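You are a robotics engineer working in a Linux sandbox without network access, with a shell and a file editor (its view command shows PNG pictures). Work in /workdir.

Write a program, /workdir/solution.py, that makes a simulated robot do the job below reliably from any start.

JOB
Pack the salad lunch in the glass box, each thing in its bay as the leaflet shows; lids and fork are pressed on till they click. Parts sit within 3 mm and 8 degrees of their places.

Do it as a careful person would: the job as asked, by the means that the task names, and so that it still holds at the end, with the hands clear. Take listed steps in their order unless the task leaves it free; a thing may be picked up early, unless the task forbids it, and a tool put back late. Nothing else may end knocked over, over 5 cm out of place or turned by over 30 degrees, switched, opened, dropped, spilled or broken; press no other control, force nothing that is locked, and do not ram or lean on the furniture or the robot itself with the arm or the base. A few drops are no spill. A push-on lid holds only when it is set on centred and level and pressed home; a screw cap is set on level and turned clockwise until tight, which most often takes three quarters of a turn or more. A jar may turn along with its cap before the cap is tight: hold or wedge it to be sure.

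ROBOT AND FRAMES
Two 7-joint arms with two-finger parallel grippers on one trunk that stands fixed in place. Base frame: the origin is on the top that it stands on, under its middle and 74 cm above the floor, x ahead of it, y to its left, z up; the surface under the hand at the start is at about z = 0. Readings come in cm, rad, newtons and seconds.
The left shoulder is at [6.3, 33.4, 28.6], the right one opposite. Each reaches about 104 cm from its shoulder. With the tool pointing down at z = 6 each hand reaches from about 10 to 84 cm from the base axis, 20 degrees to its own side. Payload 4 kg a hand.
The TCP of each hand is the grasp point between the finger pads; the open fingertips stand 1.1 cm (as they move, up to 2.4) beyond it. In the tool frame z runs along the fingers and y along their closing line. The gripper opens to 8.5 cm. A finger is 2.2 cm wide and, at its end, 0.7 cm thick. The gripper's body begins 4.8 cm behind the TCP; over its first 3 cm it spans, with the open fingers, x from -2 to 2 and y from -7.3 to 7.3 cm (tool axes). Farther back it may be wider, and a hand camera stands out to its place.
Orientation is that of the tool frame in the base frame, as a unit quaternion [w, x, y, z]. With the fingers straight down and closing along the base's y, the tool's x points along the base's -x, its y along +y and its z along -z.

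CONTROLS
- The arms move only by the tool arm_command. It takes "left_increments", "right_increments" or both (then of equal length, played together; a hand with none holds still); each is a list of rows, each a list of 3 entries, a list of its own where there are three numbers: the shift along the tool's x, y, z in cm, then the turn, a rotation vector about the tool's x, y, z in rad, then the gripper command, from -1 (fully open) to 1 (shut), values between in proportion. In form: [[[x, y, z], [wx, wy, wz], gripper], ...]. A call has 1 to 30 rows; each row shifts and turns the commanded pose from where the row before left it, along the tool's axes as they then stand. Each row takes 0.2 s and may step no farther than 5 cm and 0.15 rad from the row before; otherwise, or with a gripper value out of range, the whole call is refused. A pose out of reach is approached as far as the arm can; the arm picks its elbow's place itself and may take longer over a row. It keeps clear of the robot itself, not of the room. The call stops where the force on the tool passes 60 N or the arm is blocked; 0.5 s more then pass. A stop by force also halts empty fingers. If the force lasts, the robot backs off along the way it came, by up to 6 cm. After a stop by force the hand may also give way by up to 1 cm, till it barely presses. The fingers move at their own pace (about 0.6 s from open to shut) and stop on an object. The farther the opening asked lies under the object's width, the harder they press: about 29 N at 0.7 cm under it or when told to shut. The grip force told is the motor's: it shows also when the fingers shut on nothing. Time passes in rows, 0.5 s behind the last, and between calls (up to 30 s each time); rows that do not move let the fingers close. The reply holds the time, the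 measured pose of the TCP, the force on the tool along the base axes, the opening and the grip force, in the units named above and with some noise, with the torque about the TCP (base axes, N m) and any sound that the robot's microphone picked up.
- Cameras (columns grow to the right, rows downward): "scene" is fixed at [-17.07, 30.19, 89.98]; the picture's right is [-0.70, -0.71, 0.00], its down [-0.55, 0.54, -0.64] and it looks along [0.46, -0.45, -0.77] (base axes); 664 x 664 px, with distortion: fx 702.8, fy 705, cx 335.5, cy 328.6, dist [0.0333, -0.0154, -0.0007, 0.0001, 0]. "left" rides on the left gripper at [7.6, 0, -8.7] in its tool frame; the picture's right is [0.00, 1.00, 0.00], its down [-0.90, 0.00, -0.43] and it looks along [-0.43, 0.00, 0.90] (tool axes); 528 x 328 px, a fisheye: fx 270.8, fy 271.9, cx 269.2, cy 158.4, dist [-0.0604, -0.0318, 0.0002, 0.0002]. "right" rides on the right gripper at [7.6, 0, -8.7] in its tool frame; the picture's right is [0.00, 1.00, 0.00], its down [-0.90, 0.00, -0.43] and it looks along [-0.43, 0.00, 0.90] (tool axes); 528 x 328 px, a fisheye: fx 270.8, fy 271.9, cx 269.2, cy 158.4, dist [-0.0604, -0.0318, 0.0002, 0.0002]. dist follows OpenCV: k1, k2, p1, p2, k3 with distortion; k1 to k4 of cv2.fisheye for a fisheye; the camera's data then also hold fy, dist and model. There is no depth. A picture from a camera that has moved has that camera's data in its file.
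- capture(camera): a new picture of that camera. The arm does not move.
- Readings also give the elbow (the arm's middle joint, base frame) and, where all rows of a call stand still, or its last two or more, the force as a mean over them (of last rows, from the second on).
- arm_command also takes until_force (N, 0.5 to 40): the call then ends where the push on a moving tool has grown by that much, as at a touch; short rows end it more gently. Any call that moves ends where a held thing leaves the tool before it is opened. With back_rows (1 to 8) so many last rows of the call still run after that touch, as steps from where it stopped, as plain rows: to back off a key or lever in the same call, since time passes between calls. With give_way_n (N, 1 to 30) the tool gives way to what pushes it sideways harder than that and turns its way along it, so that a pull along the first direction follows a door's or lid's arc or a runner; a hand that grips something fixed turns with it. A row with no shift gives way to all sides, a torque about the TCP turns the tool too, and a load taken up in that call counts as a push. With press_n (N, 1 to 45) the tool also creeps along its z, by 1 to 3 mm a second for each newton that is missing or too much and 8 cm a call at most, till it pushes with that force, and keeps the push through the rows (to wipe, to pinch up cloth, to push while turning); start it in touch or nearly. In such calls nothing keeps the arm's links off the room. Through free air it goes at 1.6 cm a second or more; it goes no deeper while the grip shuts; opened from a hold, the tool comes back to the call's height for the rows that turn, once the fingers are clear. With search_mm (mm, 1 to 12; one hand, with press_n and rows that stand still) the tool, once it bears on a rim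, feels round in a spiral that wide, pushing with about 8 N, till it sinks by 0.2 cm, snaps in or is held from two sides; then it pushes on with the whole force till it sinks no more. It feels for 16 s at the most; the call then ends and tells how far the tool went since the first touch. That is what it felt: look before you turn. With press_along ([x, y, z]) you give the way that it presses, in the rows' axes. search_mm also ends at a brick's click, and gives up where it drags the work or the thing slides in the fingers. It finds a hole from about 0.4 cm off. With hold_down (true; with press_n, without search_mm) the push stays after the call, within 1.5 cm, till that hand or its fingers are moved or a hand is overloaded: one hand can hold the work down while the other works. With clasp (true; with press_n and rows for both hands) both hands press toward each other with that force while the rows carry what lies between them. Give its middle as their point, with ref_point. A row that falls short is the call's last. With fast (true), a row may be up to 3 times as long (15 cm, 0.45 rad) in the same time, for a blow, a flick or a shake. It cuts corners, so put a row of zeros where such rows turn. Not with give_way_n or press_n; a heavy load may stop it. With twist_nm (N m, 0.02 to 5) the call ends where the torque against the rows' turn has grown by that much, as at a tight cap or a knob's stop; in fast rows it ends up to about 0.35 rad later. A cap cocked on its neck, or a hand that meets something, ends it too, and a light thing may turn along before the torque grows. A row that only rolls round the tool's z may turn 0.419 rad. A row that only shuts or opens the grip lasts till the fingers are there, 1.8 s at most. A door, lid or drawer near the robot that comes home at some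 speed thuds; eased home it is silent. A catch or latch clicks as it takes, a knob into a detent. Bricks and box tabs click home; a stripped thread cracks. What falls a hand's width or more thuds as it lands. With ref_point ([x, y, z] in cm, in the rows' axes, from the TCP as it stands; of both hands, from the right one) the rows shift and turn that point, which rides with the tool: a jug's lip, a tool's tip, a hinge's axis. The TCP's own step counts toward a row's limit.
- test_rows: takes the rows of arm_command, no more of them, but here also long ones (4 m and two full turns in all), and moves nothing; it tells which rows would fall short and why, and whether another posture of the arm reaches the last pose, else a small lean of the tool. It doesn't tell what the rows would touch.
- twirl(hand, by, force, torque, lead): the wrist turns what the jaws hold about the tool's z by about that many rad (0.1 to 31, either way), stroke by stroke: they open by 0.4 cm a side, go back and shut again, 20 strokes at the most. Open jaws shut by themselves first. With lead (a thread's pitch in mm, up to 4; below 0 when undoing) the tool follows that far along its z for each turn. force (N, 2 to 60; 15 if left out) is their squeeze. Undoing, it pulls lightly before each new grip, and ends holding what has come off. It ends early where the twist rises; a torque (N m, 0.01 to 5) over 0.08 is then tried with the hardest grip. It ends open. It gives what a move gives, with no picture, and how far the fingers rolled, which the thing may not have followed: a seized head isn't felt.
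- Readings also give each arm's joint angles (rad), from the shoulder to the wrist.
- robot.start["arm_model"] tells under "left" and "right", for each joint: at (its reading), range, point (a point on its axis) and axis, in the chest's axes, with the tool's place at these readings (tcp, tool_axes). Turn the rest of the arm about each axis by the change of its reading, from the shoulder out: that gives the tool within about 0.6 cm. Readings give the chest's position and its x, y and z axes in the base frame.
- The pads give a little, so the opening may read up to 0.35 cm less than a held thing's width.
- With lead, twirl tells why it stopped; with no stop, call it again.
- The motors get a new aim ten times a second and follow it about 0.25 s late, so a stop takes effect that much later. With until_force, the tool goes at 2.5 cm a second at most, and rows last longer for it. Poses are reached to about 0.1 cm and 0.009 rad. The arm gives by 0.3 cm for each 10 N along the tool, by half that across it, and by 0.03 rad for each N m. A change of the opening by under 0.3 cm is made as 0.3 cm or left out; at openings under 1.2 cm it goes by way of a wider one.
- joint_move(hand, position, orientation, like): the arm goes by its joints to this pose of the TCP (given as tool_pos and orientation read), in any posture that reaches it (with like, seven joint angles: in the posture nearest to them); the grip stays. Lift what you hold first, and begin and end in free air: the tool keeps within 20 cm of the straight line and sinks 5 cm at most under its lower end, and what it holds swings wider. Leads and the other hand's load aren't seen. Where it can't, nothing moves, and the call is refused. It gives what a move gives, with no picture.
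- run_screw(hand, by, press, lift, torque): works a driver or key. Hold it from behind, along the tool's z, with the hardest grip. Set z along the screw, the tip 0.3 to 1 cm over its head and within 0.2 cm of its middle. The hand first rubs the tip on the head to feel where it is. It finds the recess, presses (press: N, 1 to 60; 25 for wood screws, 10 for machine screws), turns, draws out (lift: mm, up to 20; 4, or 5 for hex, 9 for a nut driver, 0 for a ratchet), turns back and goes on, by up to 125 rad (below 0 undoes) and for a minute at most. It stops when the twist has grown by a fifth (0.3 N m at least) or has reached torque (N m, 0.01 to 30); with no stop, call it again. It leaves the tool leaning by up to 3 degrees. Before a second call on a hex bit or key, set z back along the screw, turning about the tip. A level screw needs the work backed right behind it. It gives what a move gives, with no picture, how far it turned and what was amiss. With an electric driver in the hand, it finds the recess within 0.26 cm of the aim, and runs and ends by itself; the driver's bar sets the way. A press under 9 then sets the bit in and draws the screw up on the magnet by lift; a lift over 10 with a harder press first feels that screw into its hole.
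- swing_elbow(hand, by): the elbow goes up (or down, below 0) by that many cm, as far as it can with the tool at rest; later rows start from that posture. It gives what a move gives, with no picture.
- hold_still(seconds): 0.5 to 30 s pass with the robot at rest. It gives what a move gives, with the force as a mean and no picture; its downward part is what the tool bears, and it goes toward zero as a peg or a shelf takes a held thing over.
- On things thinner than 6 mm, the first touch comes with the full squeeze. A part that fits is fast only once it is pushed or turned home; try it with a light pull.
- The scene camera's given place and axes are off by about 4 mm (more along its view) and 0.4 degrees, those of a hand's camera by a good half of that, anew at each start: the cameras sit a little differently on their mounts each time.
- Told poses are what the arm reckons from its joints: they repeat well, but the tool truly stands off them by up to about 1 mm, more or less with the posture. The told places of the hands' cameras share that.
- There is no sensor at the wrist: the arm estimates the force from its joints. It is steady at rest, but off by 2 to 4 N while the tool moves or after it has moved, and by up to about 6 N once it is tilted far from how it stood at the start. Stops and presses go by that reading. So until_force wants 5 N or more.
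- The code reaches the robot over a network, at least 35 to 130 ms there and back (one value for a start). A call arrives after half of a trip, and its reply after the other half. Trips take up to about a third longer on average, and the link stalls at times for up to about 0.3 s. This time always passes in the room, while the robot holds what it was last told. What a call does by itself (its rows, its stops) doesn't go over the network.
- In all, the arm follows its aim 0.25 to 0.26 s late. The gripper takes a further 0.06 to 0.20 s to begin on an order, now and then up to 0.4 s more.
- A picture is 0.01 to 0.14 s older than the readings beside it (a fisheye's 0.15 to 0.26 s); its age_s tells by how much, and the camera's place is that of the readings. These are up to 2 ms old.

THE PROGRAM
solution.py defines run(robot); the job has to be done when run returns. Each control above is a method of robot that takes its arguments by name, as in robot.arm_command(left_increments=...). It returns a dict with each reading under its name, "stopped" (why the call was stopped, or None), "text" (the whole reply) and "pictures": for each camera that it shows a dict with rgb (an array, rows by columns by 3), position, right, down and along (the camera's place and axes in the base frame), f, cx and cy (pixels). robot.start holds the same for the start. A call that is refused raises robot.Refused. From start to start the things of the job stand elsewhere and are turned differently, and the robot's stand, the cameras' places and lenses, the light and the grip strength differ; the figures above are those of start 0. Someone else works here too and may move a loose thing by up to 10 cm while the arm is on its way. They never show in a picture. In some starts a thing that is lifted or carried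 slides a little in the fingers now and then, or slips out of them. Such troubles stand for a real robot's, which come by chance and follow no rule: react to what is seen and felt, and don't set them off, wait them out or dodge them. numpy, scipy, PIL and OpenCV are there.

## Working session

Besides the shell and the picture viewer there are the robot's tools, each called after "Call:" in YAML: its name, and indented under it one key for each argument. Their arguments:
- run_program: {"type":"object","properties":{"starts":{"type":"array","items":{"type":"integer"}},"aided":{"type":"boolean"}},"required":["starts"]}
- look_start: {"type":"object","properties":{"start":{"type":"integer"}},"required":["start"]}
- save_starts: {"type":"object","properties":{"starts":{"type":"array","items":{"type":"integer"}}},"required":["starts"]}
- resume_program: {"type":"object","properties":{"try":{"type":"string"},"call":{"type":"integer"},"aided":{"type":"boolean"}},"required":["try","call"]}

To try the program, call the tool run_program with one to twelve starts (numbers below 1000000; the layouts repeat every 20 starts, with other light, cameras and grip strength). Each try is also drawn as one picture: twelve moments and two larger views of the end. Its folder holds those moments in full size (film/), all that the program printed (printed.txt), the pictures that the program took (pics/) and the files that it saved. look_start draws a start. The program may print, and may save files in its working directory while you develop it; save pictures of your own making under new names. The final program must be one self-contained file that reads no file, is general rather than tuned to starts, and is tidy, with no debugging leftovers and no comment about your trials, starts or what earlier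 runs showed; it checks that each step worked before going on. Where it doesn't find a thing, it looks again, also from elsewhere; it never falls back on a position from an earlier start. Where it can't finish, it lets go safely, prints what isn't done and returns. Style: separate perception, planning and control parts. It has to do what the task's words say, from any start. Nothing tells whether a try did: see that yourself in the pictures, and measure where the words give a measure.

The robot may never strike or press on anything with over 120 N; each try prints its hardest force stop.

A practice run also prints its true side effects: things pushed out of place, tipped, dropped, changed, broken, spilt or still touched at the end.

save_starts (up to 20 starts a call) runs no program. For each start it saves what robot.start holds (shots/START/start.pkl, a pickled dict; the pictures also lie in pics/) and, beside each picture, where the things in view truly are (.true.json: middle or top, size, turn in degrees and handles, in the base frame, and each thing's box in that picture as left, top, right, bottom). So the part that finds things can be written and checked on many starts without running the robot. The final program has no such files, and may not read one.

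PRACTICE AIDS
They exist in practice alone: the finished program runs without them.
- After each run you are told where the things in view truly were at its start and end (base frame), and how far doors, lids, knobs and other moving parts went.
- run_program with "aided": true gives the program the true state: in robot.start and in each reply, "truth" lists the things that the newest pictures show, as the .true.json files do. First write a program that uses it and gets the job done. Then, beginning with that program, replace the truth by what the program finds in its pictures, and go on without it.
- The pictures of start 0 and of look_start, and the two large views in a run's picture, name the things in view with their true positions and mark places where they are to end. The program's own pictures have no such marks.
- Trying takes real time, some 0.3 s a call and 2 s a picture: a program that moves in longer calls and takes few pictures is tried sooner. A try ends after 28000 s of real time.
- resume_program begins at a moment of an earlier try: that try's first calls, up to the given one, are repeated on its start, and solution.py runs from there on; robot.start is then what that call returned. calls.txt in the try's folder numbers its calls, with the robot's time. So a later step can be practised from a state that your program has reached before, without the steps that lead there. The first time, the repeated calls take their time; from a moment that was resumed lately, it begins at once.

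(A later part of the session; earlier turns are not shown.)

```bash
cd /workdir/dev; ls; ls parts; wc -l parts/*; cat parts/70_job.py
```

```text
ba0.py
base.py
base2.py
build.sh
cal0L.npy
cal0L5.npy
collect.py
data
debug.py
dr.py
e1.py
e2.py
e3.py
e4.py
e5.py
e6.py
e7.py
ed.py
fin.py
fin2.py
g.py
inj.sh
inject.py
jb.py
last.py
leaf.py
lib.py
lying.py
m1.py
mk.sh
mont.py
moves.py
panels.pkl
par.sh
parts
r.sh
shp.py
slips.py
t1.py
t10.py
t11.py
t12.py
t13.py
t14.py
t15.py
t16.py
t17.py
t18.py
t2.py
t20.py
t21.py
t22.py
t23.py
t24.py
t25.py
t26.py
t27.py
t28.py
t29.py
t3.py
t30.py
t31.py
t32.py
t33.py
t4.py
t5.py
t6.py
t7.py
t8.py
t9.py
unused.py
vl.py
x1.py
x2.py
10_geometry.py
12_robotmodel.py
14_things.py
20_views.py
22_fit.py
23_search.py
25_world.py
41_paths.py
43_grasps.py
60_hand.py
70_job.py
   169 parts/10_geometry.py
   114 parts/12_robotmodel.py
   146 parts/14_things.py
   112 parts/20_views.py
   128 parts/22_fit.py
   289 parts/23_search.py
   156 parts/25_world.py
   144 parts/41_paths.py
   354 parts/43_grasps.py
   140 parts/60_hand.py
   513 parts/70_job.py
  2265 total


# =============================================================================================
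# The job
# =============================================================================================

SURVEYS = [((44, 22), (29, 22), (14, 22)), ((40, 40), (24, 42), (36, 2), (18, 6))]
PLACE_TOLERANCE, TURN_TOLERANCE = 0.2, 5 * DEG
NUDGES = [(0, 0), (0.18, 0), (-0.18, 0), (0, 0.18), (0, -0.18)]
ATTEMPTS = 16


class Job:
    def __init__(self, robot):
        self.hands = {side: Hand(robot, side) for side in SIDES}
        self.world, self.active, self.done, self.unsure = World(), self.hands["left"], [], False

    # ---- moving -----------------------------------------------------------------------------

    def other(self, hand):
        return self.hands[OTHER_SIDE[hand.side]]

    def side_costs(self, penalty):
        """What it costs to use each hand, with a penalty for changing hands."""
        return {side: penalty * (hand is not self.active) for side, hand in self.hands.items()}

    def plan(self, thing, place, failures, penalty):
        """The next move for a thing and its goals; if it can be, not for a hand that has found no way."""
        astray = thing.kind is POT_LID and not thing.clicked and self.world.in_box(thing)
        goals = [] if astray else alike_poses(thing.kind, self.goal_of(place, thing))
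        planner, costs = Planner(self.world, thing, failures), self.side_costs(penalty)
        fewest = min(hand.balks for hand in self.hands.values())
        willing = {side: cost for side, cost in costs.items() if self.hands[side].balks == fewest}
        move = planner.next_move(goals, willing)
        return move if move or willing == costs else planner.next_move(goals, costs), goals

    def forget_balks(self):
        for hand in self.hands.values():
            hand.balks = 0

    def obstacles(self, hand):
        """What the hand has to keep clear of on its ways through the air."""
        other = self.other(hand)
        tall = [solid for solid in self.world.solids(hand.thing, other.thing) if solid.corners()[:, 2].max() > 7]
        unseen = LEAFLET_ZONE if self.world.one(LEAFLET).pose is None else []
        return CLUTTER + MAST + list(COLUMNS.values()) + tall + unseen + other.bulk()

    def way_to(self, hand, stop):
        return route(hand.side, hand.joints, stop, hand.points(), self.obstacles(hand), hand.trail)

    def travel(self, hand, stop):
        stops = self.way_to(hand, stop)
        if stops is None:
            raise NoWay("there is no clear way for the arm")
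        for each in stops:
            hand.jump(each)

    def park(self, hand):
        stop = parking_stop(hand.side)
        if math.dist(hand.pose[:3, 3], stop.tool[:3, 3]) > 1:
            self.travel(hand, stop)

    def take_turn(self, side):
        """The hand of this side, once the other one is out of the way."""
        self.park(self.hands[OTHER_SIDE[side]])
        self.active = self.hands[side]
        return self.active

    def rise(self, hand):
        """Straight up, till the hand and its load are above all that stands on the table."""
        missing = CARRYING_HEIGHT - transform(hand.pose, hand.points())[:, 2].min()
        if missing > 0.5:
            hand.slide(shifted(hand.aim, UP * missing))

    # ---- looking ----------------------------------------------------------------------------

    def survey(self, spots, height=50):
        """Views from high above, by both hands."""
        views = []
        for side in sorted(SIDES, key=lambda side: self.hands[side] is not self.active):
            hand = self.take_turn(side)
            hand.set_opening(FULLY_OPEN)
            for x, y in spots:
                self.travel(hand, survey_stop(side, x, y * OUTWARD[side], height))
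                views.append(hand.look())
        return views

    def look_round(self, hand, target, count, distance, slants, used=None):
        """Views of a point from several sides, other than those used so far."""
        used = [] if used is None else used
        for extra in (0, 4, 9):
            stops = viewpoints(hand.side, target, distance + extra, slants, hand.points(), self.obstacles(hand))
            if len(stops) > count:
                break
        views = []
        while stops and len(views) < count:
            used.append(next_azimuth(stops, used, hand.joints))
            with contextlib.suppress(NoWay):
                self.travel(hand, stops.pop(used[-1]))
                views.append(hand.look())
        if len(views) < count:
            raise NoWay("the hand cannot look at that place")
        return views

    def find(self, things, views):
        """Search the views, and then new ones from elsewhere, till these things are all found."""
        for spots in (None, SURVEYS[1], SURVEYS[0]):
            views = views + self.survey(spots, 42) if spots else views
            things = [thing for thing in things if not (views and self.world.search(thing, views))]
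            if not things:
                break
        return things

    def get_ready(self):
        """Find everything, and learn from the box how the cameras sit on the hands."""
        world = self.world
        self.take_turn(min(SIDES, key=lambda side: self.hands[side].pose[1, 3] * OUTWARD[side]))
        views = self.survey(SURVEYS[0])
        for hand in self.hands.values():
            hand.camera.balance([view for view in views if view.camera is hand.camera])
        if world.box in self.find([world.one(LEAFLET), world.one(BOX_LID), world.box], views):
            raise Trouble("the box is not to be found")
        if world.box.pose[1, 0] > 0:
            world.box.pose = world.box.pose @ level(0, 0, 0, math.pi)
        for side in sorted(SIDES, key=lambda side: self.hands[side] is not self.active):
            views += self.calibrate(self.take_turn(side))
        self.find([thing for thing in world.things if thing is not world.box], views)
        world.rails = [DIVIDER_RAIL.placed(thing.pose) for thing in world.known() if thing.kind in DIVIDERS]

    def calibrate(self, hand):
        box = self.world.box
        for _ in range(3):
            views = self.look_round(hand, box.middle - UP * 1.5, 5, 27, (24, 34, 14))
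            found = calibrate(hand.camera, box.pose, views, self.world.covers(box))
            if found.score > 0.6:
                self.world.put(box, found.pose)
                return views
            hand.camera.offset[:] = 0
            self.find([box], views[-2:])
        raise Trouble("the box cannot be measured")

    def looker(self, thing, preferred):
        """The hand with which to look at a thing."""
        def cost(side):
            return self.hands[side].balks, max(reach_to(side, thing.middle), HANDY), side != preferred
        return self.take_turn(min(SIDES, key=cost))

    def locate(self, hand, thing):
        """Measure a thing closely, and make sure that its neighbours are still where they were."""
        world, used = self.world, []
        hand.set_opening(FULLY_OPEN)
        distance = 20 + 0.3 * thing.kind.size[0]
        slants = (14, 24, 34) if world.in_box(thing) else (24, 34, 14)
        views = self.look_round(hand, thing.middle, 2, distance, slants, used)
        agreed = world.measure(thing, views)
        if agreed and tilt_of(thing.pose) > 8 * DEG or not agreed and world.measure(thing, views[-1:]):
            views = views[-1 - agreed:] + self.look_round(hand, thing.middle, 2, distance + 2, (34, 24, 14), used)
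            agreed = world.measure(thing, views)
        if not agreed:
            self.find_anew(thing, views[-1:])
            raise Trouble(f"the {thing.kind.name} is not where it was")
        self.check_neighbours(thing, views)

    def find_anew(self, thing, views):
        """Search for a thing that is not where it seemed to be, and do not be misled there twice."""
        seemed, thing.handled = thing.middle, False
        if self.find([thing], views):
            thing.pose = None
        elif math.dist(seemed, thing.middle) < 1:
            thing.mistakes.append(seemed)

    def check_neighbours(self, thing, views):
        world = self.world
        loose = [other for other in world.known(thing) if not other.packed and other.kind is not LEAFLET
                 and math.dist(other.middle, thing.middle) < 25]
        gone = [other for other in loose if not world.follow(other, views)]
        self.find(gone, views)

    # ---- handling ---------------------------------------------------------------------------

    def pick(self, hand, thing, move):
        """Take the thing, after a last look from just above it."""
        site, kind = move.pick, thing.kind
        hand.set_opening(site.opening)
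        self.travel(hand, site.high)
        if not hand.feel(site.near, 1.0):
            raise Trouble("the fingers met something above the thing")
        spread = STILL * (2, 2, 1, 1, 1, 1.5)
        seen = refit(kind, thing.pose, [hand.look()], self.world.covers(thing), spread, (9, 6, 4, 3, 2))
        if seen.count > WELL_SEEN and seen.score < POOR_FIT:
            raise Trouble(f"the {kind.name} has moved")
        if seen.score > GOOD_FIT:
            thing.pose = seen.pose
        tool = thing.pose @ move.grasp.tool
        fingers = transform(tool, finger_points(move.grasp.width))
        flat = kind in DIVIDERS and gap(fingers, 0.0, self.world.floors()) < 0.4
        hand.slide(shifted(tool, site.near[:3, 3] - site.tool[:3, 3]))
        if not hand.feel(tool, 0.3, 0.45 if flat else 0.25):
            raise Trouble(f"the fingers met something beside the {kind.name}")
        if flat:
            hand.slide(shifted(tool, 0.25 * UP))
            hand.set_opening(move.grasp.width + 0.5)
            hand.touch_down()
        if not hand.close_on(thing, move.grasp):
            hand.set_opening(site.opening)
            raise Trouble(f"the fingers missed the {kind.name}")
        hand.slide(site.near, 0.6)
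        hand.slide(site.high.tool, 1.2)

    def hand_over(self, giver, meeting):
        """Pass the held thing to the other hand in the air. Returns that hand."""
        taker, thing, grasp = self.other(giver), giver.thing, meeting.grasp
        self.travel(giver, meeting.giver)
        thing.pose = giver.pose @ giver.held
        taker.set_opening(grasp.width + TAKING_SPARE)
        self.travel(taker, meeting.taker)
        leaver, width = taker, grasp.width
        try:
            if not (taker.feel(thing.pose @ grasp.tool, 0.7) and taker.close_on(thing, grasp)):
                raise Trouble(f"the {thing.kind.name} did not pass from hand to hand")
            giver.thing, leaver, width, self.active = None, giver, giver.width, taker
        finally:
            leaver.set_opening(width + TAKING_SPARE)
            leaver.slide(leaver.aim @ frame(-STAND_OFF * UP), 1.0)
        return self.take_turn(taker.side)

    def check_hold(self, hand):
        """Make sure that the hand still holds its thing. Returns whether the box is where it was."""
        thing, view = hand.thing, hand.look()
        if not hand.holds():
            raise Trouble(f"the {thing.kind.name} has slipped out")
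        thing.pose = hand.pose @ hand.held
        return self.world.follow(self.world.one(BOX_LID) if thing.kind is FORK else self.world.box, [view])

    def set_down(self, hand, move, goals, place):
        """Bring the held thing to a goal. With a place, the goals follow what holds that place."""
        thing, site, goal = hand.thing, move.drop, move.goal
        for _ in range(3):
            self.travel(hand, site.high)
            hand.slide(site.near, 1.0)
            before = self.goal_of(place, thing) if place else np.eye(4)
            if self.check_hold(hand):
                goal = (self.goal_of(place, thing) if place else np.eye(4)) @ inverse(before) @ goal
                if self.lower(hand, goal, site, place is not None):
                    return
                self.rise(hand)
            else:
                self.rise(hand)
                self.relocate_box(hand)
            grasp = Grasp(inverse(hand.held), hand.width)
            goals = alike_poses(thing.kind, self.goal_of(place, thing)) if place else goals
            site, goal = Planner(self.world, thing).best_drop(hand.side, grasp, goals)
            if site is None:
                break
        raise Trouble(f"the {thing.kind.name} does not go into its place")

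    def lower(self, hand, goal, site, final):
        """Lower the held thing onto its goal, press it home if it clicks there, and let go.

        A thing that has slid down in the fingers meets its support early; soft ones slide back.
        A pot lid is left lying on its pot, since pressing it in the grip would drag the pot aside.
        """
        thing = hand.thing
        tool, clicks = goal @ inverse(hand.held), hand.clicks
        seating = final and thing.kind in CLICKING and not thing.clicked
        pressing = seating and thing.kind is not POT_LID
        hand.slide(shifted(tool, UP * (site.near[2, 3] - site.tool[2, 3])))
        if final and thing.kind is SHORT_DIVIDER:
            inward = 0.2 * unit((self.world.box.middle - goal[:3, 3]) * (1, 1, 0))
            hand.slide(shifted(tool, UP * 7.0 + inward))
            if not (hand.feel(shifted(tool, UP * 5.3 + inward), 0.2) and hand.feel(shifted(tool, UP * 5.0), 0.1)):
                return False
        early = 0.55 if seating else 1.6
        for nudge in NUDGES if final and thing.kind not in SOFT else NUDGES[:1]:
            aim = shifted(tool, goal[:3, :2] @ nudge)
            if any(nudge):
                hand.slide(shifted(aim, UP * (hand.pose[2, 3] - tool[2, 3] + 0.5)))
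            if hand.feel(shifted(aim, UP * early), 0.3, 0.05):
                break
        else:
            return False
        hand.feel(shifted(aim, UP * (0.03 if thing.kind in SOFT else -0.6)), 0.1, 0.75)
        if pressing and hand.pose[2, 3] < aim[2, 3] - 0.4:
            return False
        if pressing and hand.clicks == clicks:
            hand.press_down((10, 15, 19, 23, 27), 0.25)
        thing.pose, thing.handled, thing.presses = goal, True, 0
        self.let_go(hand, site.opening)
        thing.clicked |= seating and hand.clicks > clicks
        return True

    def let_go(self, hand, opening):
        hand.thing = None
        hand.set_opening(opening)
        self.lift_off(hand)

    def lift_off(self, hand):
        hand.slide(shifted(hand.aim, UP * 4), 0.8)
        self.rise(hand)

    def relocate_box(self, hand):
        box = self.world.box
        for _ in range(2):
            views = self.look_round(hand, box.middle, 2, 30, (14, 24))
            hand.thing.pose = hand.pose @ hand.held
            if self.world.measure(box, views):
                return
            self.world.search(box, views)
        raise Trouble("the box is not where it was")

    def press_home(self, thing):
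        """Press on the middle of a thing with the shut fingertips till it clicks."""
        planner, costs = Planner(self.world, thing), self.side_costs(0.3)
        sites = {side: site for side in SIDES if (site := planner.pressing_site(side))}
        if not sites:
            raise Trouble(f"the fingers cannot get at the {thing.kind.name}")
        hand = self.take_turn(min(sites, key=lambda side: sites[side].cost + costs[side]))
        thing.presses, thing.handled = thing.presses + 1, False
        self.point_at(hand, sites[hand.side], -0.7, 0.85 if thing.kind is POT_LID else 1.2)
        thing.clicked = hand.press_down((15, 22, 29, 36), 0.5)
        self.lift_off(hand)

    def push(self, thing, failures):
        """Shift a loose thing to where the fingers have room for it. Returns whether there is a way to."""
        push = None if thing.clicked else Planner(self.world, thing, failures).best_push()
        if push is None:
            return False
        hand, tool, thing.misses = self.take_turn(push.side), push.site.tool, 0
        failures.append(tool)
        self.point_at(hand, push.site, 0.25, 0.2)
        if gap(transform(tool, finger_points(0)), 0.0, self.world.floors()) < 0.2:
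            hand.touch_down()
            hand.slide(shifted(hand.aim, 0.08 * UP))
        start, way = hand.aim, unit(push.shift)
        hand.slide(shifted(start, push.shift + 0.5 * way), 0.4, TOUCH)
        gone = (hand.pose - start)[:3, 3] @ way
        thing.pose, thing.handled = shifted(thing.pose, way * max(gone - 0.5, 0)), False
        hand.slide(shifted(hand.aim, 0.2 * UP - way * min(gone, 0.4)))
        self.lift_off(hand)
        return True

    def point_at(self, hand, site, height, slack):
        """Bring the shut fingertips down to a height over a site, or to a touch within the slack."""
        hand.set_opening(0)
        self.travel(hand, site.high)
        if not (hand.feel(site.near, 1.0) and hand.feel(shifted(site.tool, UP * height), 0.1, slack)):
            raise Trouble("the fingertips met something on their way down")

    def carry(self, thing, move, goals, place, failures):
        """Make a move. It is the last one for the thing if it ends at one of the goals."""
        hand, thing.origin = self.take_turn(move.side), thing.pose
        failures.append(move.pick.tool)
        thing.misses += 1
        self.pick(hand, thing, move)
        failures.pop()
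        thing.misses = 0
        if move.meeting:
            hand = self.hand_over(hand, move.meeting)
        final = any(move.goal is goal for goal in goals)
        self.set_down(hand, move, goals if final else [move.goal], place if final else None)
        self.forget_balks()

    def put_aside(self, hand):
        """Leave the held thing where it came from, or at a free spot, or else right below."""
        thing, grasp = hand.thing, Grasp(inverse(hand.held), hand.width)
        planner = Planner(self.world, thing)
        for goals in ([thing.origin], planner.resting_poses(np.eye(3)), planner.resting_poses(thing.origin[:3, :3])):
            site, goal = planner.best_drop(hand.side, grasp, goals)
            if site and self.way_to(hand, site.high):
                self.travel(hand, site.high)
                hand.slide(site.near, 1.0)
                if self.lower(hand, goal, site, False):
                    return
                break
        hand.feel(shifted(hand.aim, -UP * transform(hand.pose, hand.points())[:, 2].min()), 0.4)
        thing.pose = hand.pose @ hand.held
        self.let_go(hand, hand.width + 1.2)

    def recover(self):
        """After trouble: come up clear of the things, and empty the hand or look for what it lost."""
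        hand, thing = self.active, self.active.thing
        if thing and not hand.holds():
            x, y, _ = transform(hand.pose @ hand.held, thing.kind.middle)
            hand.thing, thing.pose, thing.handled, thing.mistakes = None, None, False, []
            thing.dropped, self.unsure = True, self.unsure or self.world.box.outside(x, y) < 8
            hand.set_opening(hand.width + 0.7)
            self.rise(hand)
            hand.set_opening(FULLY_OPEN)
            self.find([thing], self.look_round(self.take_turn(hand.side), np.array([x, y, 2]), 3, 32, (14, 24, 34)))
        self.rise(hand)
        if hand.thing:
            self.put_aside(self.take_turn(hand.side))

    # ---- the steps --------------------------------------------------------------------------

    def goal_of(self, place, thing=None):
        """Where a place is now. A pot lid that has clicked on takes its pot to the pot's own place."""
        if thing and thing.clicked and place.holder in POTS:
            return self.goal_of(next(step for step in LEAFLET_STEPS if step.kind is place.holder)) @ place.pose
        return self.world.one(place.holder).pose @ place.pose

    def sits(self, thing, place):
        """Whether the thing was last seen at its place. A pot lid that lies level near by is on its pot."""
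        kind, goal = thing.kind, self.goal_of(place, thing)
        off = transform(inverse(goal), thing.middle) - kind.middle
        turns = [np.linalg.norm(difference(pose, thing.pose)[3:]) for pose in alike_poses(kind, goal)]
        turn = min(turns) if kind.period else tilt_of(thing.pose)
        slack = 3 if thing.clicked and kind is not POT_LID else 1
        reach = 1.0 if kind is POT_LID and not thing.clicked else slack * PLACE_TOLERANCE
        return np.linalg.norm(off[:2]) < reach and abs(off[2]) < slack * 0.35 and turn < slack * TURN_TOLERANCE

    def choose(self, place):
        """Of the things of its kind that are still loose, the one to put at a place."""
        things = [thing for thing in self.world.things if thing.kind is place.kind and not thing.packed]
        return min(things, key=lambda thing: math.dist(thing.middle, self.world.box.middle)
                   if thing.pose is not None else math.inf)

    def advance(self, thing, place, failures):
        """Look at the thing and do the next thing that it needs. Returns True if it needs nothing."""
        if thing.pose is None and self.find([thing], []):
            raise Trouble(f"the {thing.kind.name} is not to be found")
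        if self.unsure and not self.world.in_box(thing):
            self.inspect()
        near_place = math.dist(thing.pose[:3, 3], self.goal_of(place)[:3, 3]) < 1
        rough = None if near_place else self.plan(thing, place, failures, 0.1)[0]
        self.locate(self.looker(thing, rough.side if rough else self.active.side), thing)
        if self.sits(thing, place):
            if thing.kind not in CLICKING or thing.clicked:
                return True
            if thing.presses < 2:
                self.press_home(thing)
                return False
            if thing.kind is FORK:
                # Its two faces look alike, but it clicks in only with the right one up.
                thing.pose = FORK.turned(thing.pose, about_x(math.pi))
        move, goals = self.plan(thing, place, failures, 0.7)
        self.unsure |= not goals
        if thing.dropped and thing.misses >= 2 and self.push(thing, failures):
            return False
        if move:
            self.carry(thing, move, goals, place, failures)
        elif not (self.make_room(thing, goals) or self.push(thing, failures)):
            raise Trouble(f"the {thing.kind.name} cannot be gripped where it is")
        return False

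    def make_room(self, thing, goals):
        """Move a loose neighbour to a free spot if it keeps the fingers from the thing."""
        world, costs = self.world, dict.fromkeys(SIDES, 0)
        for other in sorted(world.known(thing), key=lambda other: other.outside(*thing.middle[:2])):
            if other.packed or other.kind in FIXTURES + DIVIDERS or other.outside(*thing.middle[:2]) > 11:
                continue
            if Planner(world, thing, without=other).next_move(goals, costs):
                self.locate(self.looker(other, self.active.side), other)
                planner = Planner(world, other)
                if move := planner.best_move(other.pose, planner.resting_poses(np.eye(3)), costs):
                    self.carry(other, move, [], None, [])
                    return True
        return False

    def pack(self, thing, place):
        failures, last_trouble = [], f"the {thing.kind.name} does not stay at its place"
        thing.packed = False
        self.forget_balks()
        for _ in range(ATTEMPTS):
            try:
                self.recover()
                if self.advance(thing, place, failures):
                    thing.packed = True
                    if thing.kind is BOX_LID and thing.pose[:3, 0] @ self.world.box.pose[:3, 0] < 0:
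                        thing.pose = thing.pose @ level(0, 0, 0, math.pi)
                    return
            except Trouble as trouble:
                last_trouble = trouble
                self.active.balks += isinstance(trouble, NoWay)
                print(f"Trying again, since {trouble}.")
        raise Trouble(str(last_trouble))

    def inspect(self):
        """Something has gone astray at the open box: see again to the food and the pots in it."""
        self.unsure = False
        covered = [place.holder for _, place in self.done if place.kind is POT_LID]
        if not self.world.one(BOX_LID).packed:
            for thing, place in self.done:
                if thing.kind not in DIVIDERS + tuple(covered):
                    self.pack(thing, place)

    def run(self):
        try:
            self.get_ready()
            for place in LEAFLET_STEPS:
                thing = self.choose(place)
                self.pack(thing, place)
                self.done.append((thing, place))
            print("The lunch is packed.")
        except Trouble as trouble:
            missing = ", ".join(place.kind.name for place in LEAFLET_STEPS[len(self.done):])
            print(f"Giving up, since {trouble}. Not packed: {missing}.")
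        self.withdraw()

    def withdraw(self):
        """Let go of all, and take the hands clear."""
        for hand in (self.active, self.other(self.active)):
            try:
                self.rise(hand)
                if hand.thing and hand.holds():
                    self.put_aside(hand)
                self.park(hand)
            except Trouble as trouble:
                print(f"The {hand.side} hand stays where it is, since {trouble}.")


def run(robot):
    Job(robot).run()
```

```bash
cd /workdir/dev; cat parts/60_hand.py; cat parts/14_things.py; cat build.sh; cat debug.py; cat ed.py
```

```text
# =============================================================================================
# Control
# =============================================================================================

TOUCH = 6.0
GENTLE_PINCH, EDGE_PINCH = 0.27, 0.55


class Trouble(Exception):
    """A step did not go as planned; the hand stands still and may try something else."""


class NoWay(Trouble):
    """An arm cannot get to where it was to go."""


class Hand:
    """One arm with its gripper and camera. It keeps track of the pose that it was last told."""

    def __init__(self, robot, side):
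        self.robot, self.side, self.clicks, self.balks = robot, side, 0, 0
        self.read(robot.start)
        self.aim, self.grip = self.pose, -1.0
        self.camera, self.trail = Camera(), deque(maxlen=16)
        self.thing = self.held = self.width = self.least_squeeze = None

    def read(self, reply):
        w, x, y, z = reply[f"{self.side}_orientation"]
        self.pose = frame(reply[f"{self.side}_tool_pos"], Rotation.from_quat([x, y, z, w]).as_matrix())
        self.joints = np.array(reply[f"{self.side}_joint angles"])
        self.opening = reply[f"{self.side}_opening"]
        self.squeeze = reply[f"{self.side}_gripper_force"]
        self.clicks += any(line.startswith("heard") and ("snap" in line or "click" in line)
                           for line in reply["text"].splitlines())
        return reply

    def call(self, control, **arguments):
        try:
            return self.read(control(**arguments))
        except self.robot.Refused as refusal:
            raise NoWay(f"a move was refused: {refusal}") from refusal

    def points(self):
        """Points on the fingers and on what they hold, in the tool frame."""
        load = [] if self.thing is None else [solid.placed(self.held).corners() for solid in self.thing.kind.solids]
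        return np.vstack([finger_points(self.opening)[::3], *load])

    def bulk(self):
        """The arm, its fingers and their load, as obstacles for the other arm."""
        load = [] if self.thing is None else [solid.placed(self.pose @ self.held) for solid in self.thing.kind.solids]
        return arm_solids(self.side, self.joints) + [block(3, self.opening + 3, -5, 2.3).placed(self.pose)] + load

    def look(self):
        """A picture from the hand's camera, once the arm has come to rest."""
        self.call(self.robot.hold_still, seconds=0.5)
        picture = self.robot.capture(camera=self.side)["pictures"][self.side]
        arm = [Cover(solid, None) for solid in arm_solids(self.side, self.joints)[:4]]
        return View(picture, self.camera, self.pose, self.opening, arm)

    def play(self, rows, **options):
        return self.call(self.robot.arm_command, **{f"{self.side}_increments": rows}, **options)

    def still_rows(self, count):
        return [[[0, 0, 0], [0, 0, 0], self.grip]] * count

    def jump(self, stop, halvings=3):
        """Go to a stop by the joints; in smaller parts if the robot finds no way in one."""
        x, y, z, w = Rotation.from_matrix(stop.tool[:3, :3]).as_quat()
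        try:
            reply = self.call(self.robot.joint_move, hand=self.side, position=stop.tool[:3, 3].tolist(),
                              orientation=[w, x, y, z], like=stop.posture.joints.tolist())
        except NoWay:
            if not halvings:
                raise
            self.jump(Stop(*posture_at(self.side, (self.joints + stop.posture.joints) / 2)), halvings - 1)
            self.jump(stop, halvings - 1)
            return
        self.aim = self.pose if reply["stopped"] else stop.tool
        self.trail.append(self.joints)
        if reply["stopped"]:
            raise Trouble(f"the arm stopped: {reply['stopped']}")

    def slide(self, target, step=2.0, until_force=None):
        """Go straight to a pose. Returns False if a touch ended the move before."""
        shift, turn = target[:3, 3] - self.aim[:3, 3], difference(self.aim, target)[3:]
        count = max(math.ceil(np.linalg.norm(shift) / step), math.ceil(np.linalg.norm(turn) / 0.12), 1)
        count = min(count, 30)
        rows = [[(shift @ self.aim[:3, :3] @ rotation(turn * row / count) / count).tolist(),
                 (turn / count).tolist(), self.grip] for row in range(count)]
        reply = self.play(rows, **({"until_force": until_force} if until_force else {}))
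        short, astray = "out of reach" in reply["text"], math.dist(self.pose[:3, 3], target[:3, 3]) > 0.5
        self.aim = self.pose if short or astray or reply["stopped"] else target
        if short:
            raise Trouble("the arm fell short of its aim")
        if reply["stopped"] and not (until_force and "as much as was asked" in reply["text"]):
            raise Trouble(f"the arm stopped: {reply['stopped']}")
        return not reply["stopped"]

    def feel(self, target, step, slack=0.25):
        """Go toward a pose till something is in the way. Returns whether it came within the slack.

        An early touch may be no more than the friction in the arm, so it is tried a second time.
        """
        return any(self.slide(target, step, TOUCH) or math.dist(self.pose[:3, 3], target[:3, 3]) < slack
                   for _ in range(2))

    def set_opening(self, width):
        self.grip = float(np.clip(1 - 2 * width / FULLY_OPEN, -1, 1))
        if self.play(self.still_rows(2))["stopped"]:
            self.aim = self.pose

    def touch_down(self):
        """Feel for the surface just under the fingertips."""
        self.slide(shifted(self.aim, -0.7 * UP), 0.1, TOUCH)

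    def close_on(self, thing, grasp):
        """Shut the fingers on a thing, as hard as it bears. Returns whether they hold it."""
        soft, edgewise = thing.kind in SOFT, thing.kind in DIVIDERS and grasp.width > 2
        self.width, self.least_squeeze = grasp.width, 1.0 if soft else 5.0
        self.set_opening(self.width - GENTLE_PINCH if soft else self.width - EDGE_PINCH if edgewise else 0)
        if soft and self.squeeze < 2.5 and self.opening > self.width - 0.4:
            self.set_opening(self.width - GENTLE_PINCH - 0.15)
        if self.holds():
            self.thing, self.held = thing, centred(thing.kind, inverse(self.pose) @ thing.pose, inverse(grasp.tool))
        return self.holds()

    def holds(self):
        return self.squeeze > self.least_squeeze and abs(self.opening - self.width) < min(0.5, 0.6 * self.width)

    def press_down(self, forces, travel):
        """Press harder and harder till something clicks, but sink no farther than the travel."""
        clicks, start = self.clicks, self.pose[2, 3]
        for force in forces:
            self.play(self.still_rows(3), press_n=force, press_along=(-UP @ self.pose[:3, :3]).tolist())
            self.aim = self.pose
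            if self.clicks > clicks or start - self.pose[2, 3] > travel:
                break
        return self.clicks > clicks


# =============================================================================================
# The things of the job
# =============================================================================================

BOX_FLOOR, BOARD_TOP = 0.7, 1.2

# A patch is a convex part that shows in one material. A flat one faces up (1) or down (-1).
Patch = namedtuple("Patch", "material corners facing", defaults=[0])


ON_FACE, ON_END = [about_x(90 * DEG), about_x(-90 * DEG)], [about_y(90 * DEG), about_y(-90 * DEG)]
UPRIGHT, UPSIDE_DOWN = [np.eye(3)], [about_x(math.pi)]


def has_fallen(pose):
    return pose[2, 2] < 0.5


class Kind:
    """The looks and the bulk of a kind of thing.

    Its outline repeats after a turn by period (0 if it is round); turns are those at which it is
    easily mistaken for itself; falls are the other ways in which it can come to lie, and then it
    may show other patches.
    """

    def __init__(self, name, size, patches, solids, period=math.pi, turns=(0,), falls=(), body=(),
                 fallen_patches=None):
        self.name, self.size, self.patches, self.solids = name, np.array(size, float), patches, solids
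        self.fallen_patches = fallen_patches or patches
        self.period, self.turns, self.falls = period, np.array(turns) * DEG, falls
        self.material = patches[0].material
        self.middle = np.array([0, 0, size[2] / 2])
        self.hull = np.vstack([patch.corners for patch in (*patches, *self.fallen_patches)] + list(body))

    def patches_at(self, pose):
        return self.fallen_patches if has_fallen(pose) else self.patches

    def turned(self, pose, axes):
        """The pose turned about the thing's middle, in its own axes."""
        return pose @ frame(self.middle, axes) @ frame(-self.middle)

    def resting(self, x, y, support, axes):
        """The pose in which it lies on a support with its middle over x, y."""
        pose = frame(np.array([x, y, 0]) - axes @ self.middle, axes)
        lowest = transform(pose, self.hull)[:, 2].min() if axes[2, 2] < 0.999 else pose[2, 3]
        return shifted(pose, UP * (support - lowest))


def slab(length, width, radius, bottom, top, centre=0.0):
    return np.vstack([rounded_outline(length, width, radius, z, centre) for z in (bottom, top)])


def drum(bottom_width, bottom, top_width, top):
    return np.vstack([oval_outline(bottom_width, bottom_width, bottom),
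                      oval_outline(top_width, top_width, top)])


def make_leaflet():
    """The sheet on its stand, known by the green lids that are printed in its lower row."""
    sheet = frame((0, 0, 13.3), about_x(60 * DEG))
    slanted = np.array([(-2.3, 2.3, 0), (3.6, 0.8, 0), (2.3, -2.3, 0), (-3.6, -0.8, 0)])
    prints = [slanted + (-8.1, -7.7, 0), slanted + (8.0, -7.1, 0),
              rounded_outline(7.2, 4.9, 0, 0) + (16.0, -8.35, 0)]
    return Kind("leaflet", (42, 16, 27), [Patch("green", transform(sheet, each)) for each in prints],
                [Solid(sheet @ frame((0, 0.4, 0)), (42.4, 30.4, 0.4)), block(42, 12, 0, 13, y=6)],
                period=2 * math.pi)


def make_box():
    """The glass hardly shows; the box is known by the two green strips under its floor."""
    strips = [Patch("green", rounded_outline(2.4, 10.4, 0, 0.15, side * 7.6), 1) for side in (-1, 1)]
    walls = [block(20, 0.4, 0, 6.3, y=side * 6.5) for side in (-1, 1)]
    walls += [block(0.4, 13.4, 0, 6.3, x=side * 9.8) for side in (-1, 1)]
    return Kind("glass box", (20, 13.4, 6.3), strips, walls + [block(20, 13.4, 0, BOX_FLOOR)])


def make_board(length, width):
    return Kind("board", (length, width, BOARD_TOP), [Patch("board", slab(length, width, 1.2, 0.6, BOARD_TOP))],
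                [block(length, width, 0, BOARD_TOP, 1.2)])


def make_divider(name, length, ribs=()):
    """Standing, a divider has its lower edge hidden."""
    return Kind(name, (length, 0.3, 4.8), [Patch("green", slab(length, 0.3, 0, 0.3, 4.83))],
                [block(length, 0.3, 0, 4.8), *ribs], falls=ON_FACE[:1], body=[rib.corners() for rib in ribs],
                fallen_patches=[Patch("green", slab(length, 0.3, 0, 0, 4.8))])


def make_egg():
    """Half an egg with its cut face up; the yolk lies a little toward -x."""
    patches = [Patch("yolk", oval_outline(2.44, 2.44, 2.3, -0.2), 1),
               Patch("pale", oval_outline(5.56, 4.34, 2.27), 1)]
    bowl = [oval_outline(5.5 * scale, 4.3 * scale, z) for z, scale in ((0, 0.6), (0.7, 0.82), (1.4, 0.95), (2.2, 1))]
    return Kind("egg", (5.5, 4.3, 2.2), patches, [block(5.5, 4.3, 0, 2.2, 2.1)], turns=range(0, 360, 45),
                falls=[*UPSIDE_DOWN, about_x(80 * DEG)],
                fallen_patches=[Patch("pale", bowl[0], -1), Patch("pale", np.vstack(bowl))])


def make_pot(name, material):
    """Standing, a pot shows its glass under the filling's top; lying, it shows the whole filling."""
    standing = [Patch(material, oval_outline(4.0, 4.0, 3.23), 1), Patch("glass", drum(3.96, 0.02, 3.98, 3.24))]
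    lying = [Patch(material, oval_outline(4.0, 4.0, 3.1), 1), Patch("glass", drum(3.7, 0.1, 4.02, 3.1))]
    return Kind(name, (4.3, 4.3, 3.4), standing, [block(4.3, 4.3, 0, 3.4, 2.15)], period=0,
                falls=[about_y(86 * DEG)], body=[drum(3.82, 0, 4.3, 3.4)], fallen_patches=lying)


LEAFLET, BOX, BOARDS = make_leaflet(), make_box(), [make_board(30, 25), make_board(28, 23)]
LONG_DIVIDER = make_divider("long divider", 12.3, [block(1.0, 1.1, 1.3, 4.8)])
SHORT_DIVIDER = make_divider("short divider", 9.2)
LETTUCE = Kind("lettuce", (5.5, 5.0, 3.8), [Patch("leaf", slab(5.44, 4.8, 1.2, 0.15, 3.86))],
               [block(5.5, 5.0, 0, 3.8, 1.2)], turns=(0, 45, 90, 135), falls=[ON_FACE[0], ON_END[0]])
EGG, DRESSING, BACON = make_egg(), make_pot("dressing pot", "pale"), make_pot("bacon pot", "red")
POT_LID = Kind("pot lid", (5, 5, 1.1), [Patch("green", drum(4.88, 0.03, 4.94, 1.1))],
               [block(5, 5, 0, 1.1, 2.5)], period=0)
BOX_LID = Kind("box lid", (20.4, 13.8, 2.7), [Patch("green", slab(20.36, 13.76, 1.28, 0.75, 0.96))],
               [block(20.4, 13.8, 0, 1.0, 1.2), block(9, 2.4, 1.0, 2.0)]
               + [block(1.2, 2.4, 2.0, 2.7, x=side * 3.9) for side in (-1, 1)],
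               body=[slab(19, 12.4, 1, 0, 0.7)])
FORK = Kind("fork", (16, 2.2, 0.9),
            [Patch("red", np.vstack([slab(12.05, 1.4, 0, 0.4, 0.7, -1.92), slab(12.05, 1.1, 0, 0, 0.9, -1.92)])),
             Patch("red", slab(3.4, 2.17, 0, 0.2, 0.42, 6.15))],
            [block(12.5, 1.4, 0, 0.9, x=-1.75), block(3.5, 2.2, 0, 0.5, x=6.25)], turns=(0, 180))
FIXTURES, DIVIDERS = (LEAFLET, BOX, *BOARDS), (LONG_DIVIDER, SHORT_DIVIDER)
SOFT, POTS, CLICKING = (LETTUCE, EGG), (DRESSING, BACON), (POT_LID, BOX_LID, FORK)
DIVIDER_RAIL = block(5.6, 1.6, 0, 1.0)

# A place lies in the frame of the thing that holds it. The box's x is to the right in the leaflet.
Place = namedtuple("Place", "kind holder pose")
LEAFLET_STEPS = [
    Place(LONG_DIVIDER, BOX, level(0, 0, BOX_FLOOR, math.pi / 2)),
    Place(SHORT_DIVIDER, BOX, level(-4.87, 0, BOX_FLOOR)),
    Place(SHORT_DIVIDER, BOX, level(4.87, 0, BOX_FLOOR)),
    Place(LETTUCE, BOX, level(-4.83, 3.18, BOX_FLOOR)),
    Place(EGG, BOX, level(-4.83, -3.18, BOX_FLOOR)),
    Place(DRESSING, BOX, level(4.83, 3.18, BOX_FLOOR)),
    Place(BACON, BOX, level(4.83, -3.18, BOX_FLOOR)),
    Place(POT_LID, DRESSING, level(0, 0, 2.6)),
    Place(POT_LID, BACON, level(0, 0, 2.6)),
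    Place(BOX_LID, BOX, level(0, 0, 5.75)),
    Place(FORK, BOX_LID, level(0.05, 0, 2.0)),
]
HEIGHTS_IN_BOX = {**{place.kind: (BOX_FLOOR,) for place in LEAFLET_STEPS},
                  POT_LID: (BOX_FLOOR, 3.35), BOX_LID: (5.8,), FORK: (7.8, 6.7)}
#!/bin/bash
cd /workdir/dev
if [ "$1" = final ]; then cat parts/[0-9]*.py > ../solution.py; else cat parts/[0-9]*.py debug.py > ../solution.py; fi
python3 -m py_compile ../solution.py && wc -l ../solution.py


# ---- development hooks (never part of the final program) ----
import pickle, time, traceback, sys, zlib
np.set_printoptions(precision=2, suppress=True, linewidth=200)
DBG = dict(truth=[], n=0, job=None, t=0.0)
TNAME = {BOX: 'glass lunch box', LONG_DIVIDER: 'long divider', SHORT_DIVIDER: 'short divider', LETTUCE: 'lettuce chunk', EGG: 'boiled egg half',
         DRESSING: 'dressing pot', BACON: 'bacon pot', POT_LID: 'pot lid', BOX_LID: 'lunch box lid', FORK: 'travel fork'}
LOG = open('log.txt', 'w'); _print = print
def say(*a): _print(f"#{DBG['calls']}", *a, flush=True, file=LOG)
def print(*a):
    say('>>', *a)
    if 'Trying' not in a[0]: _print(*a)
def vs_truth(kind, pose):
    ts = [t for t in DBG['truth'] if t['name'] == TNAME.get(kind)]
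    if not ts or pose is None: return ''
    mid = transform(pose, kind.middle); t = min(ts, key=lambda t: np.linalg.norm(mid - t['centre']))
    dy = wrapped(yaw_of(pose) - t['yaw'] * DEG, 2 * math.pi if kind in (FORK, EGG, LETTUCE) else math.pi) / DEG * (kind.period > 0)
    return f"err {mid - t['centre']} y{dy:.0f} t{tilt_of(pose) / DEG:.0f}/{t['tilt']}"
class Spy:
    def __init__(s, robot): s.r = robot; s.start = robot.start; s.Refused = robot.Refused; DBG['calls'] = 0
    def __getattr__(s, name):
        def f(**kw):
            DBG['calls'] += 1
            rep = getattr(s.r, name)(**kw)
            DBG['t'] = rep.get('time', DBG['t'])
            if name == 'capture': DBG['truth'] = rep.get('truth') or []; DBG['pic'] = rep['pictures'][kw['camera']]
            for l in rep['text'].split('\n'):
                if l.startswith('heard') or (l.startswith('stopped') and 'as much as was asked' not in l) or 'out of reach' in l: say('  !', name, l[:130])
            return rep
        return f
def hook(owner, name, after):
    old = owner[name] if isinstance(owner, dict) else getattr(owner, name)
    def new(*a, **k):
        t0 = time.process_time(); r = old(*a, **k); DBG['dt'] = time.process_time() - t0
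        after(r, *a, **k); return r
    if isinstance(owner, dict): owner[name] = new
    else: setattr(owner, name, new)
def _look(view, hand):
    DBG['n'] += 1; view.n = DBG['n']; w = DBG['job'].world
    pic = dict(DBG['pic']); pic['rgb'] = cv2.imencode('.png', pic['rgb'])[1]
    pickle.dump(dict(pic=pic, side=hand.side, tool=view.tool, opening=view.opening, joints=hand.joints, truth=DBG['truth'], offset=hand.camera.offset, white=hand.camera.white,
                     things=[(t.pose, t.packed) for t in w.things], held=hand.held if hand.thing else None, holding=w.things.index(hand.thing) if hand.thing else None,
                     caller=[f.name for f in traceback.extract_stack()[-5:-2]]), open(f"v{view.n:03d}.pkl", 'wb'))
hook(Hand, 'look', _look)
ids = lambda views: [v.n for v in views]
hook(World, 'search', lambda r, w, t, views, *a: (not r or DBG.get('ready') or (DBG['truth'] and 0)) and say('search', t.kind.name, r, ids(views)[-3:], t.middle if r else '', vs_truth(t.kind, t.pose)))
hook(Job, 'get_ready', lambda r, j: (DBG.update(ready=1), say('ready', [h.camera.offset.round(3) for h in j.hands.values()])))
hook(globals(), 'settle', lambda r, *a: DBG.update(score=(round(r.score, 2), r.count)))
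hook(globals(), 'refit', lambda r, *a, **k: DBG.update(fit=(round(r.score, 2), r.count), fitpose=r.pose))
hook(World, 'measure', lambda r, w, t, views: say('measure', t.kind.name, r, ids(views), DBG['score'], t.middle, vs_truth(t.kind, t.pose)))
def _follow(r, w, t, views):
    if not r or (t.kind in (BOX, BOX_LID) and len(views) == 1 and DBG['job'].active.thing): say('  follow', t.kind.name, r, ids(views), DBG['fit'], vs_truth(t.kind, t.pose))
hook(World, 'follow', _follow)
def _move(m, p, goals, costs):
    if m is None: say('plan', p.kind.name, None, f"{DBG['dt']:.1f}s")
    elif max(costs.values()) > .3: say('plan', p.kind.name, m.side, 'HANDOVER' * bool(m.meeting), f'w{m.grasp.width:.1f}', 'final' if any(m.goal is g for g in goals) else f'stage {m.goal[:3,3]} t{tilt_of(m.goal)/DEG:.0f}', f"cost {m.grasp.cost:.1f}+{m.pick.cost:.1f}+{m.drop.cost:.1f} lean {math.acos(-m.pick.tool[2,2])/DEG:.0f}/{math.acos(min(1,-m.drop.tool[2,2]))/DEG:.0f} open {m.pick.opening:.1f}/{m.drop.opening:.1f} {DBG['dt']:.1f}s")
hook(Planner, 'next_move', _move)
hook(Hand, 'close_on', lambda r, h, w, g: 0 and 1 or say('  grip', r, h.opening, h.squeeze, 'last look', DBG['n'], DBG['fit'], vs_truth(DBG['thing'].kind, DBG['thing'].pose)))
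hook(Hand, 'slide', lambda r, h, t, *a: r or say('    touch', h.pose[:3, 3] - t[:3, 3], f'z {h.pose[2,3]:.2f}'))
hook(Hand, 'press_down', lambda r, h, f, t: say('  press', r, h.pose[:3, 3]))
_pick = Job.pick
def pick(job, hand, thing, move):
    DBG['thing'] = thing; return _pick(job, hand, thing, move)
Job.pick = pick
_let = Job.let_go
def let_go(job, hand, opening):
    t = hand.thing; say('  let go', 'off', transform(hand.pose @ hand.held, t.kind.middle) - t.middle, hand.opening, hand.squeeze); return _let(job, hand, opening)
Job.let_go = let_go
_lower = Job.lower
def lower(job, hand, goal, site, final):
    held = hand.held; r = _lower(job, hand, goal, site, final)
    if not r: say('  lower blocked at', (hand.pose @ held)[:3, 3] - goal[:3, 3])
    return r
Job.lower = lower
def run(robot):
    job = DBG['job'] = Job(Spy(robot))
    try: job.run()
    except Exception: traceback.print_exc(file=sys.stdout); traceback.print_exc(file=LOG)
    say('pictures', DBG['n'], 'cpu', round(time.process_time()))
hook(Planner, 'best_push', lambda r, p: say('PUSH', r and (r.side, r.shift, r.site.tool[:3, 3], r.site.tool[:3, 2]), f"{DBG['dt']:.1f}s"))
def sub(f,a,b):
    import glob
    f=glob.glob(f'/workdir/dev/parts/{f}*.py')[0] if f[0].isdigit() else f
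    s=open(f).read(); assert s.count(a)>=1,(f,a); open(f,'w').write(s.replace(a,b))
def between(f,a,b,new):
    import glob
    f=glob.glob(f'/workdir/dev/parts/{f}*.py')[0] if f[0].isdigit() else f
    s=open(f).read(); i=s.index(a); j=s.index(b,i+1) if b else len(s); open(f,'w').write(s[:i]+new+s[j:])
```

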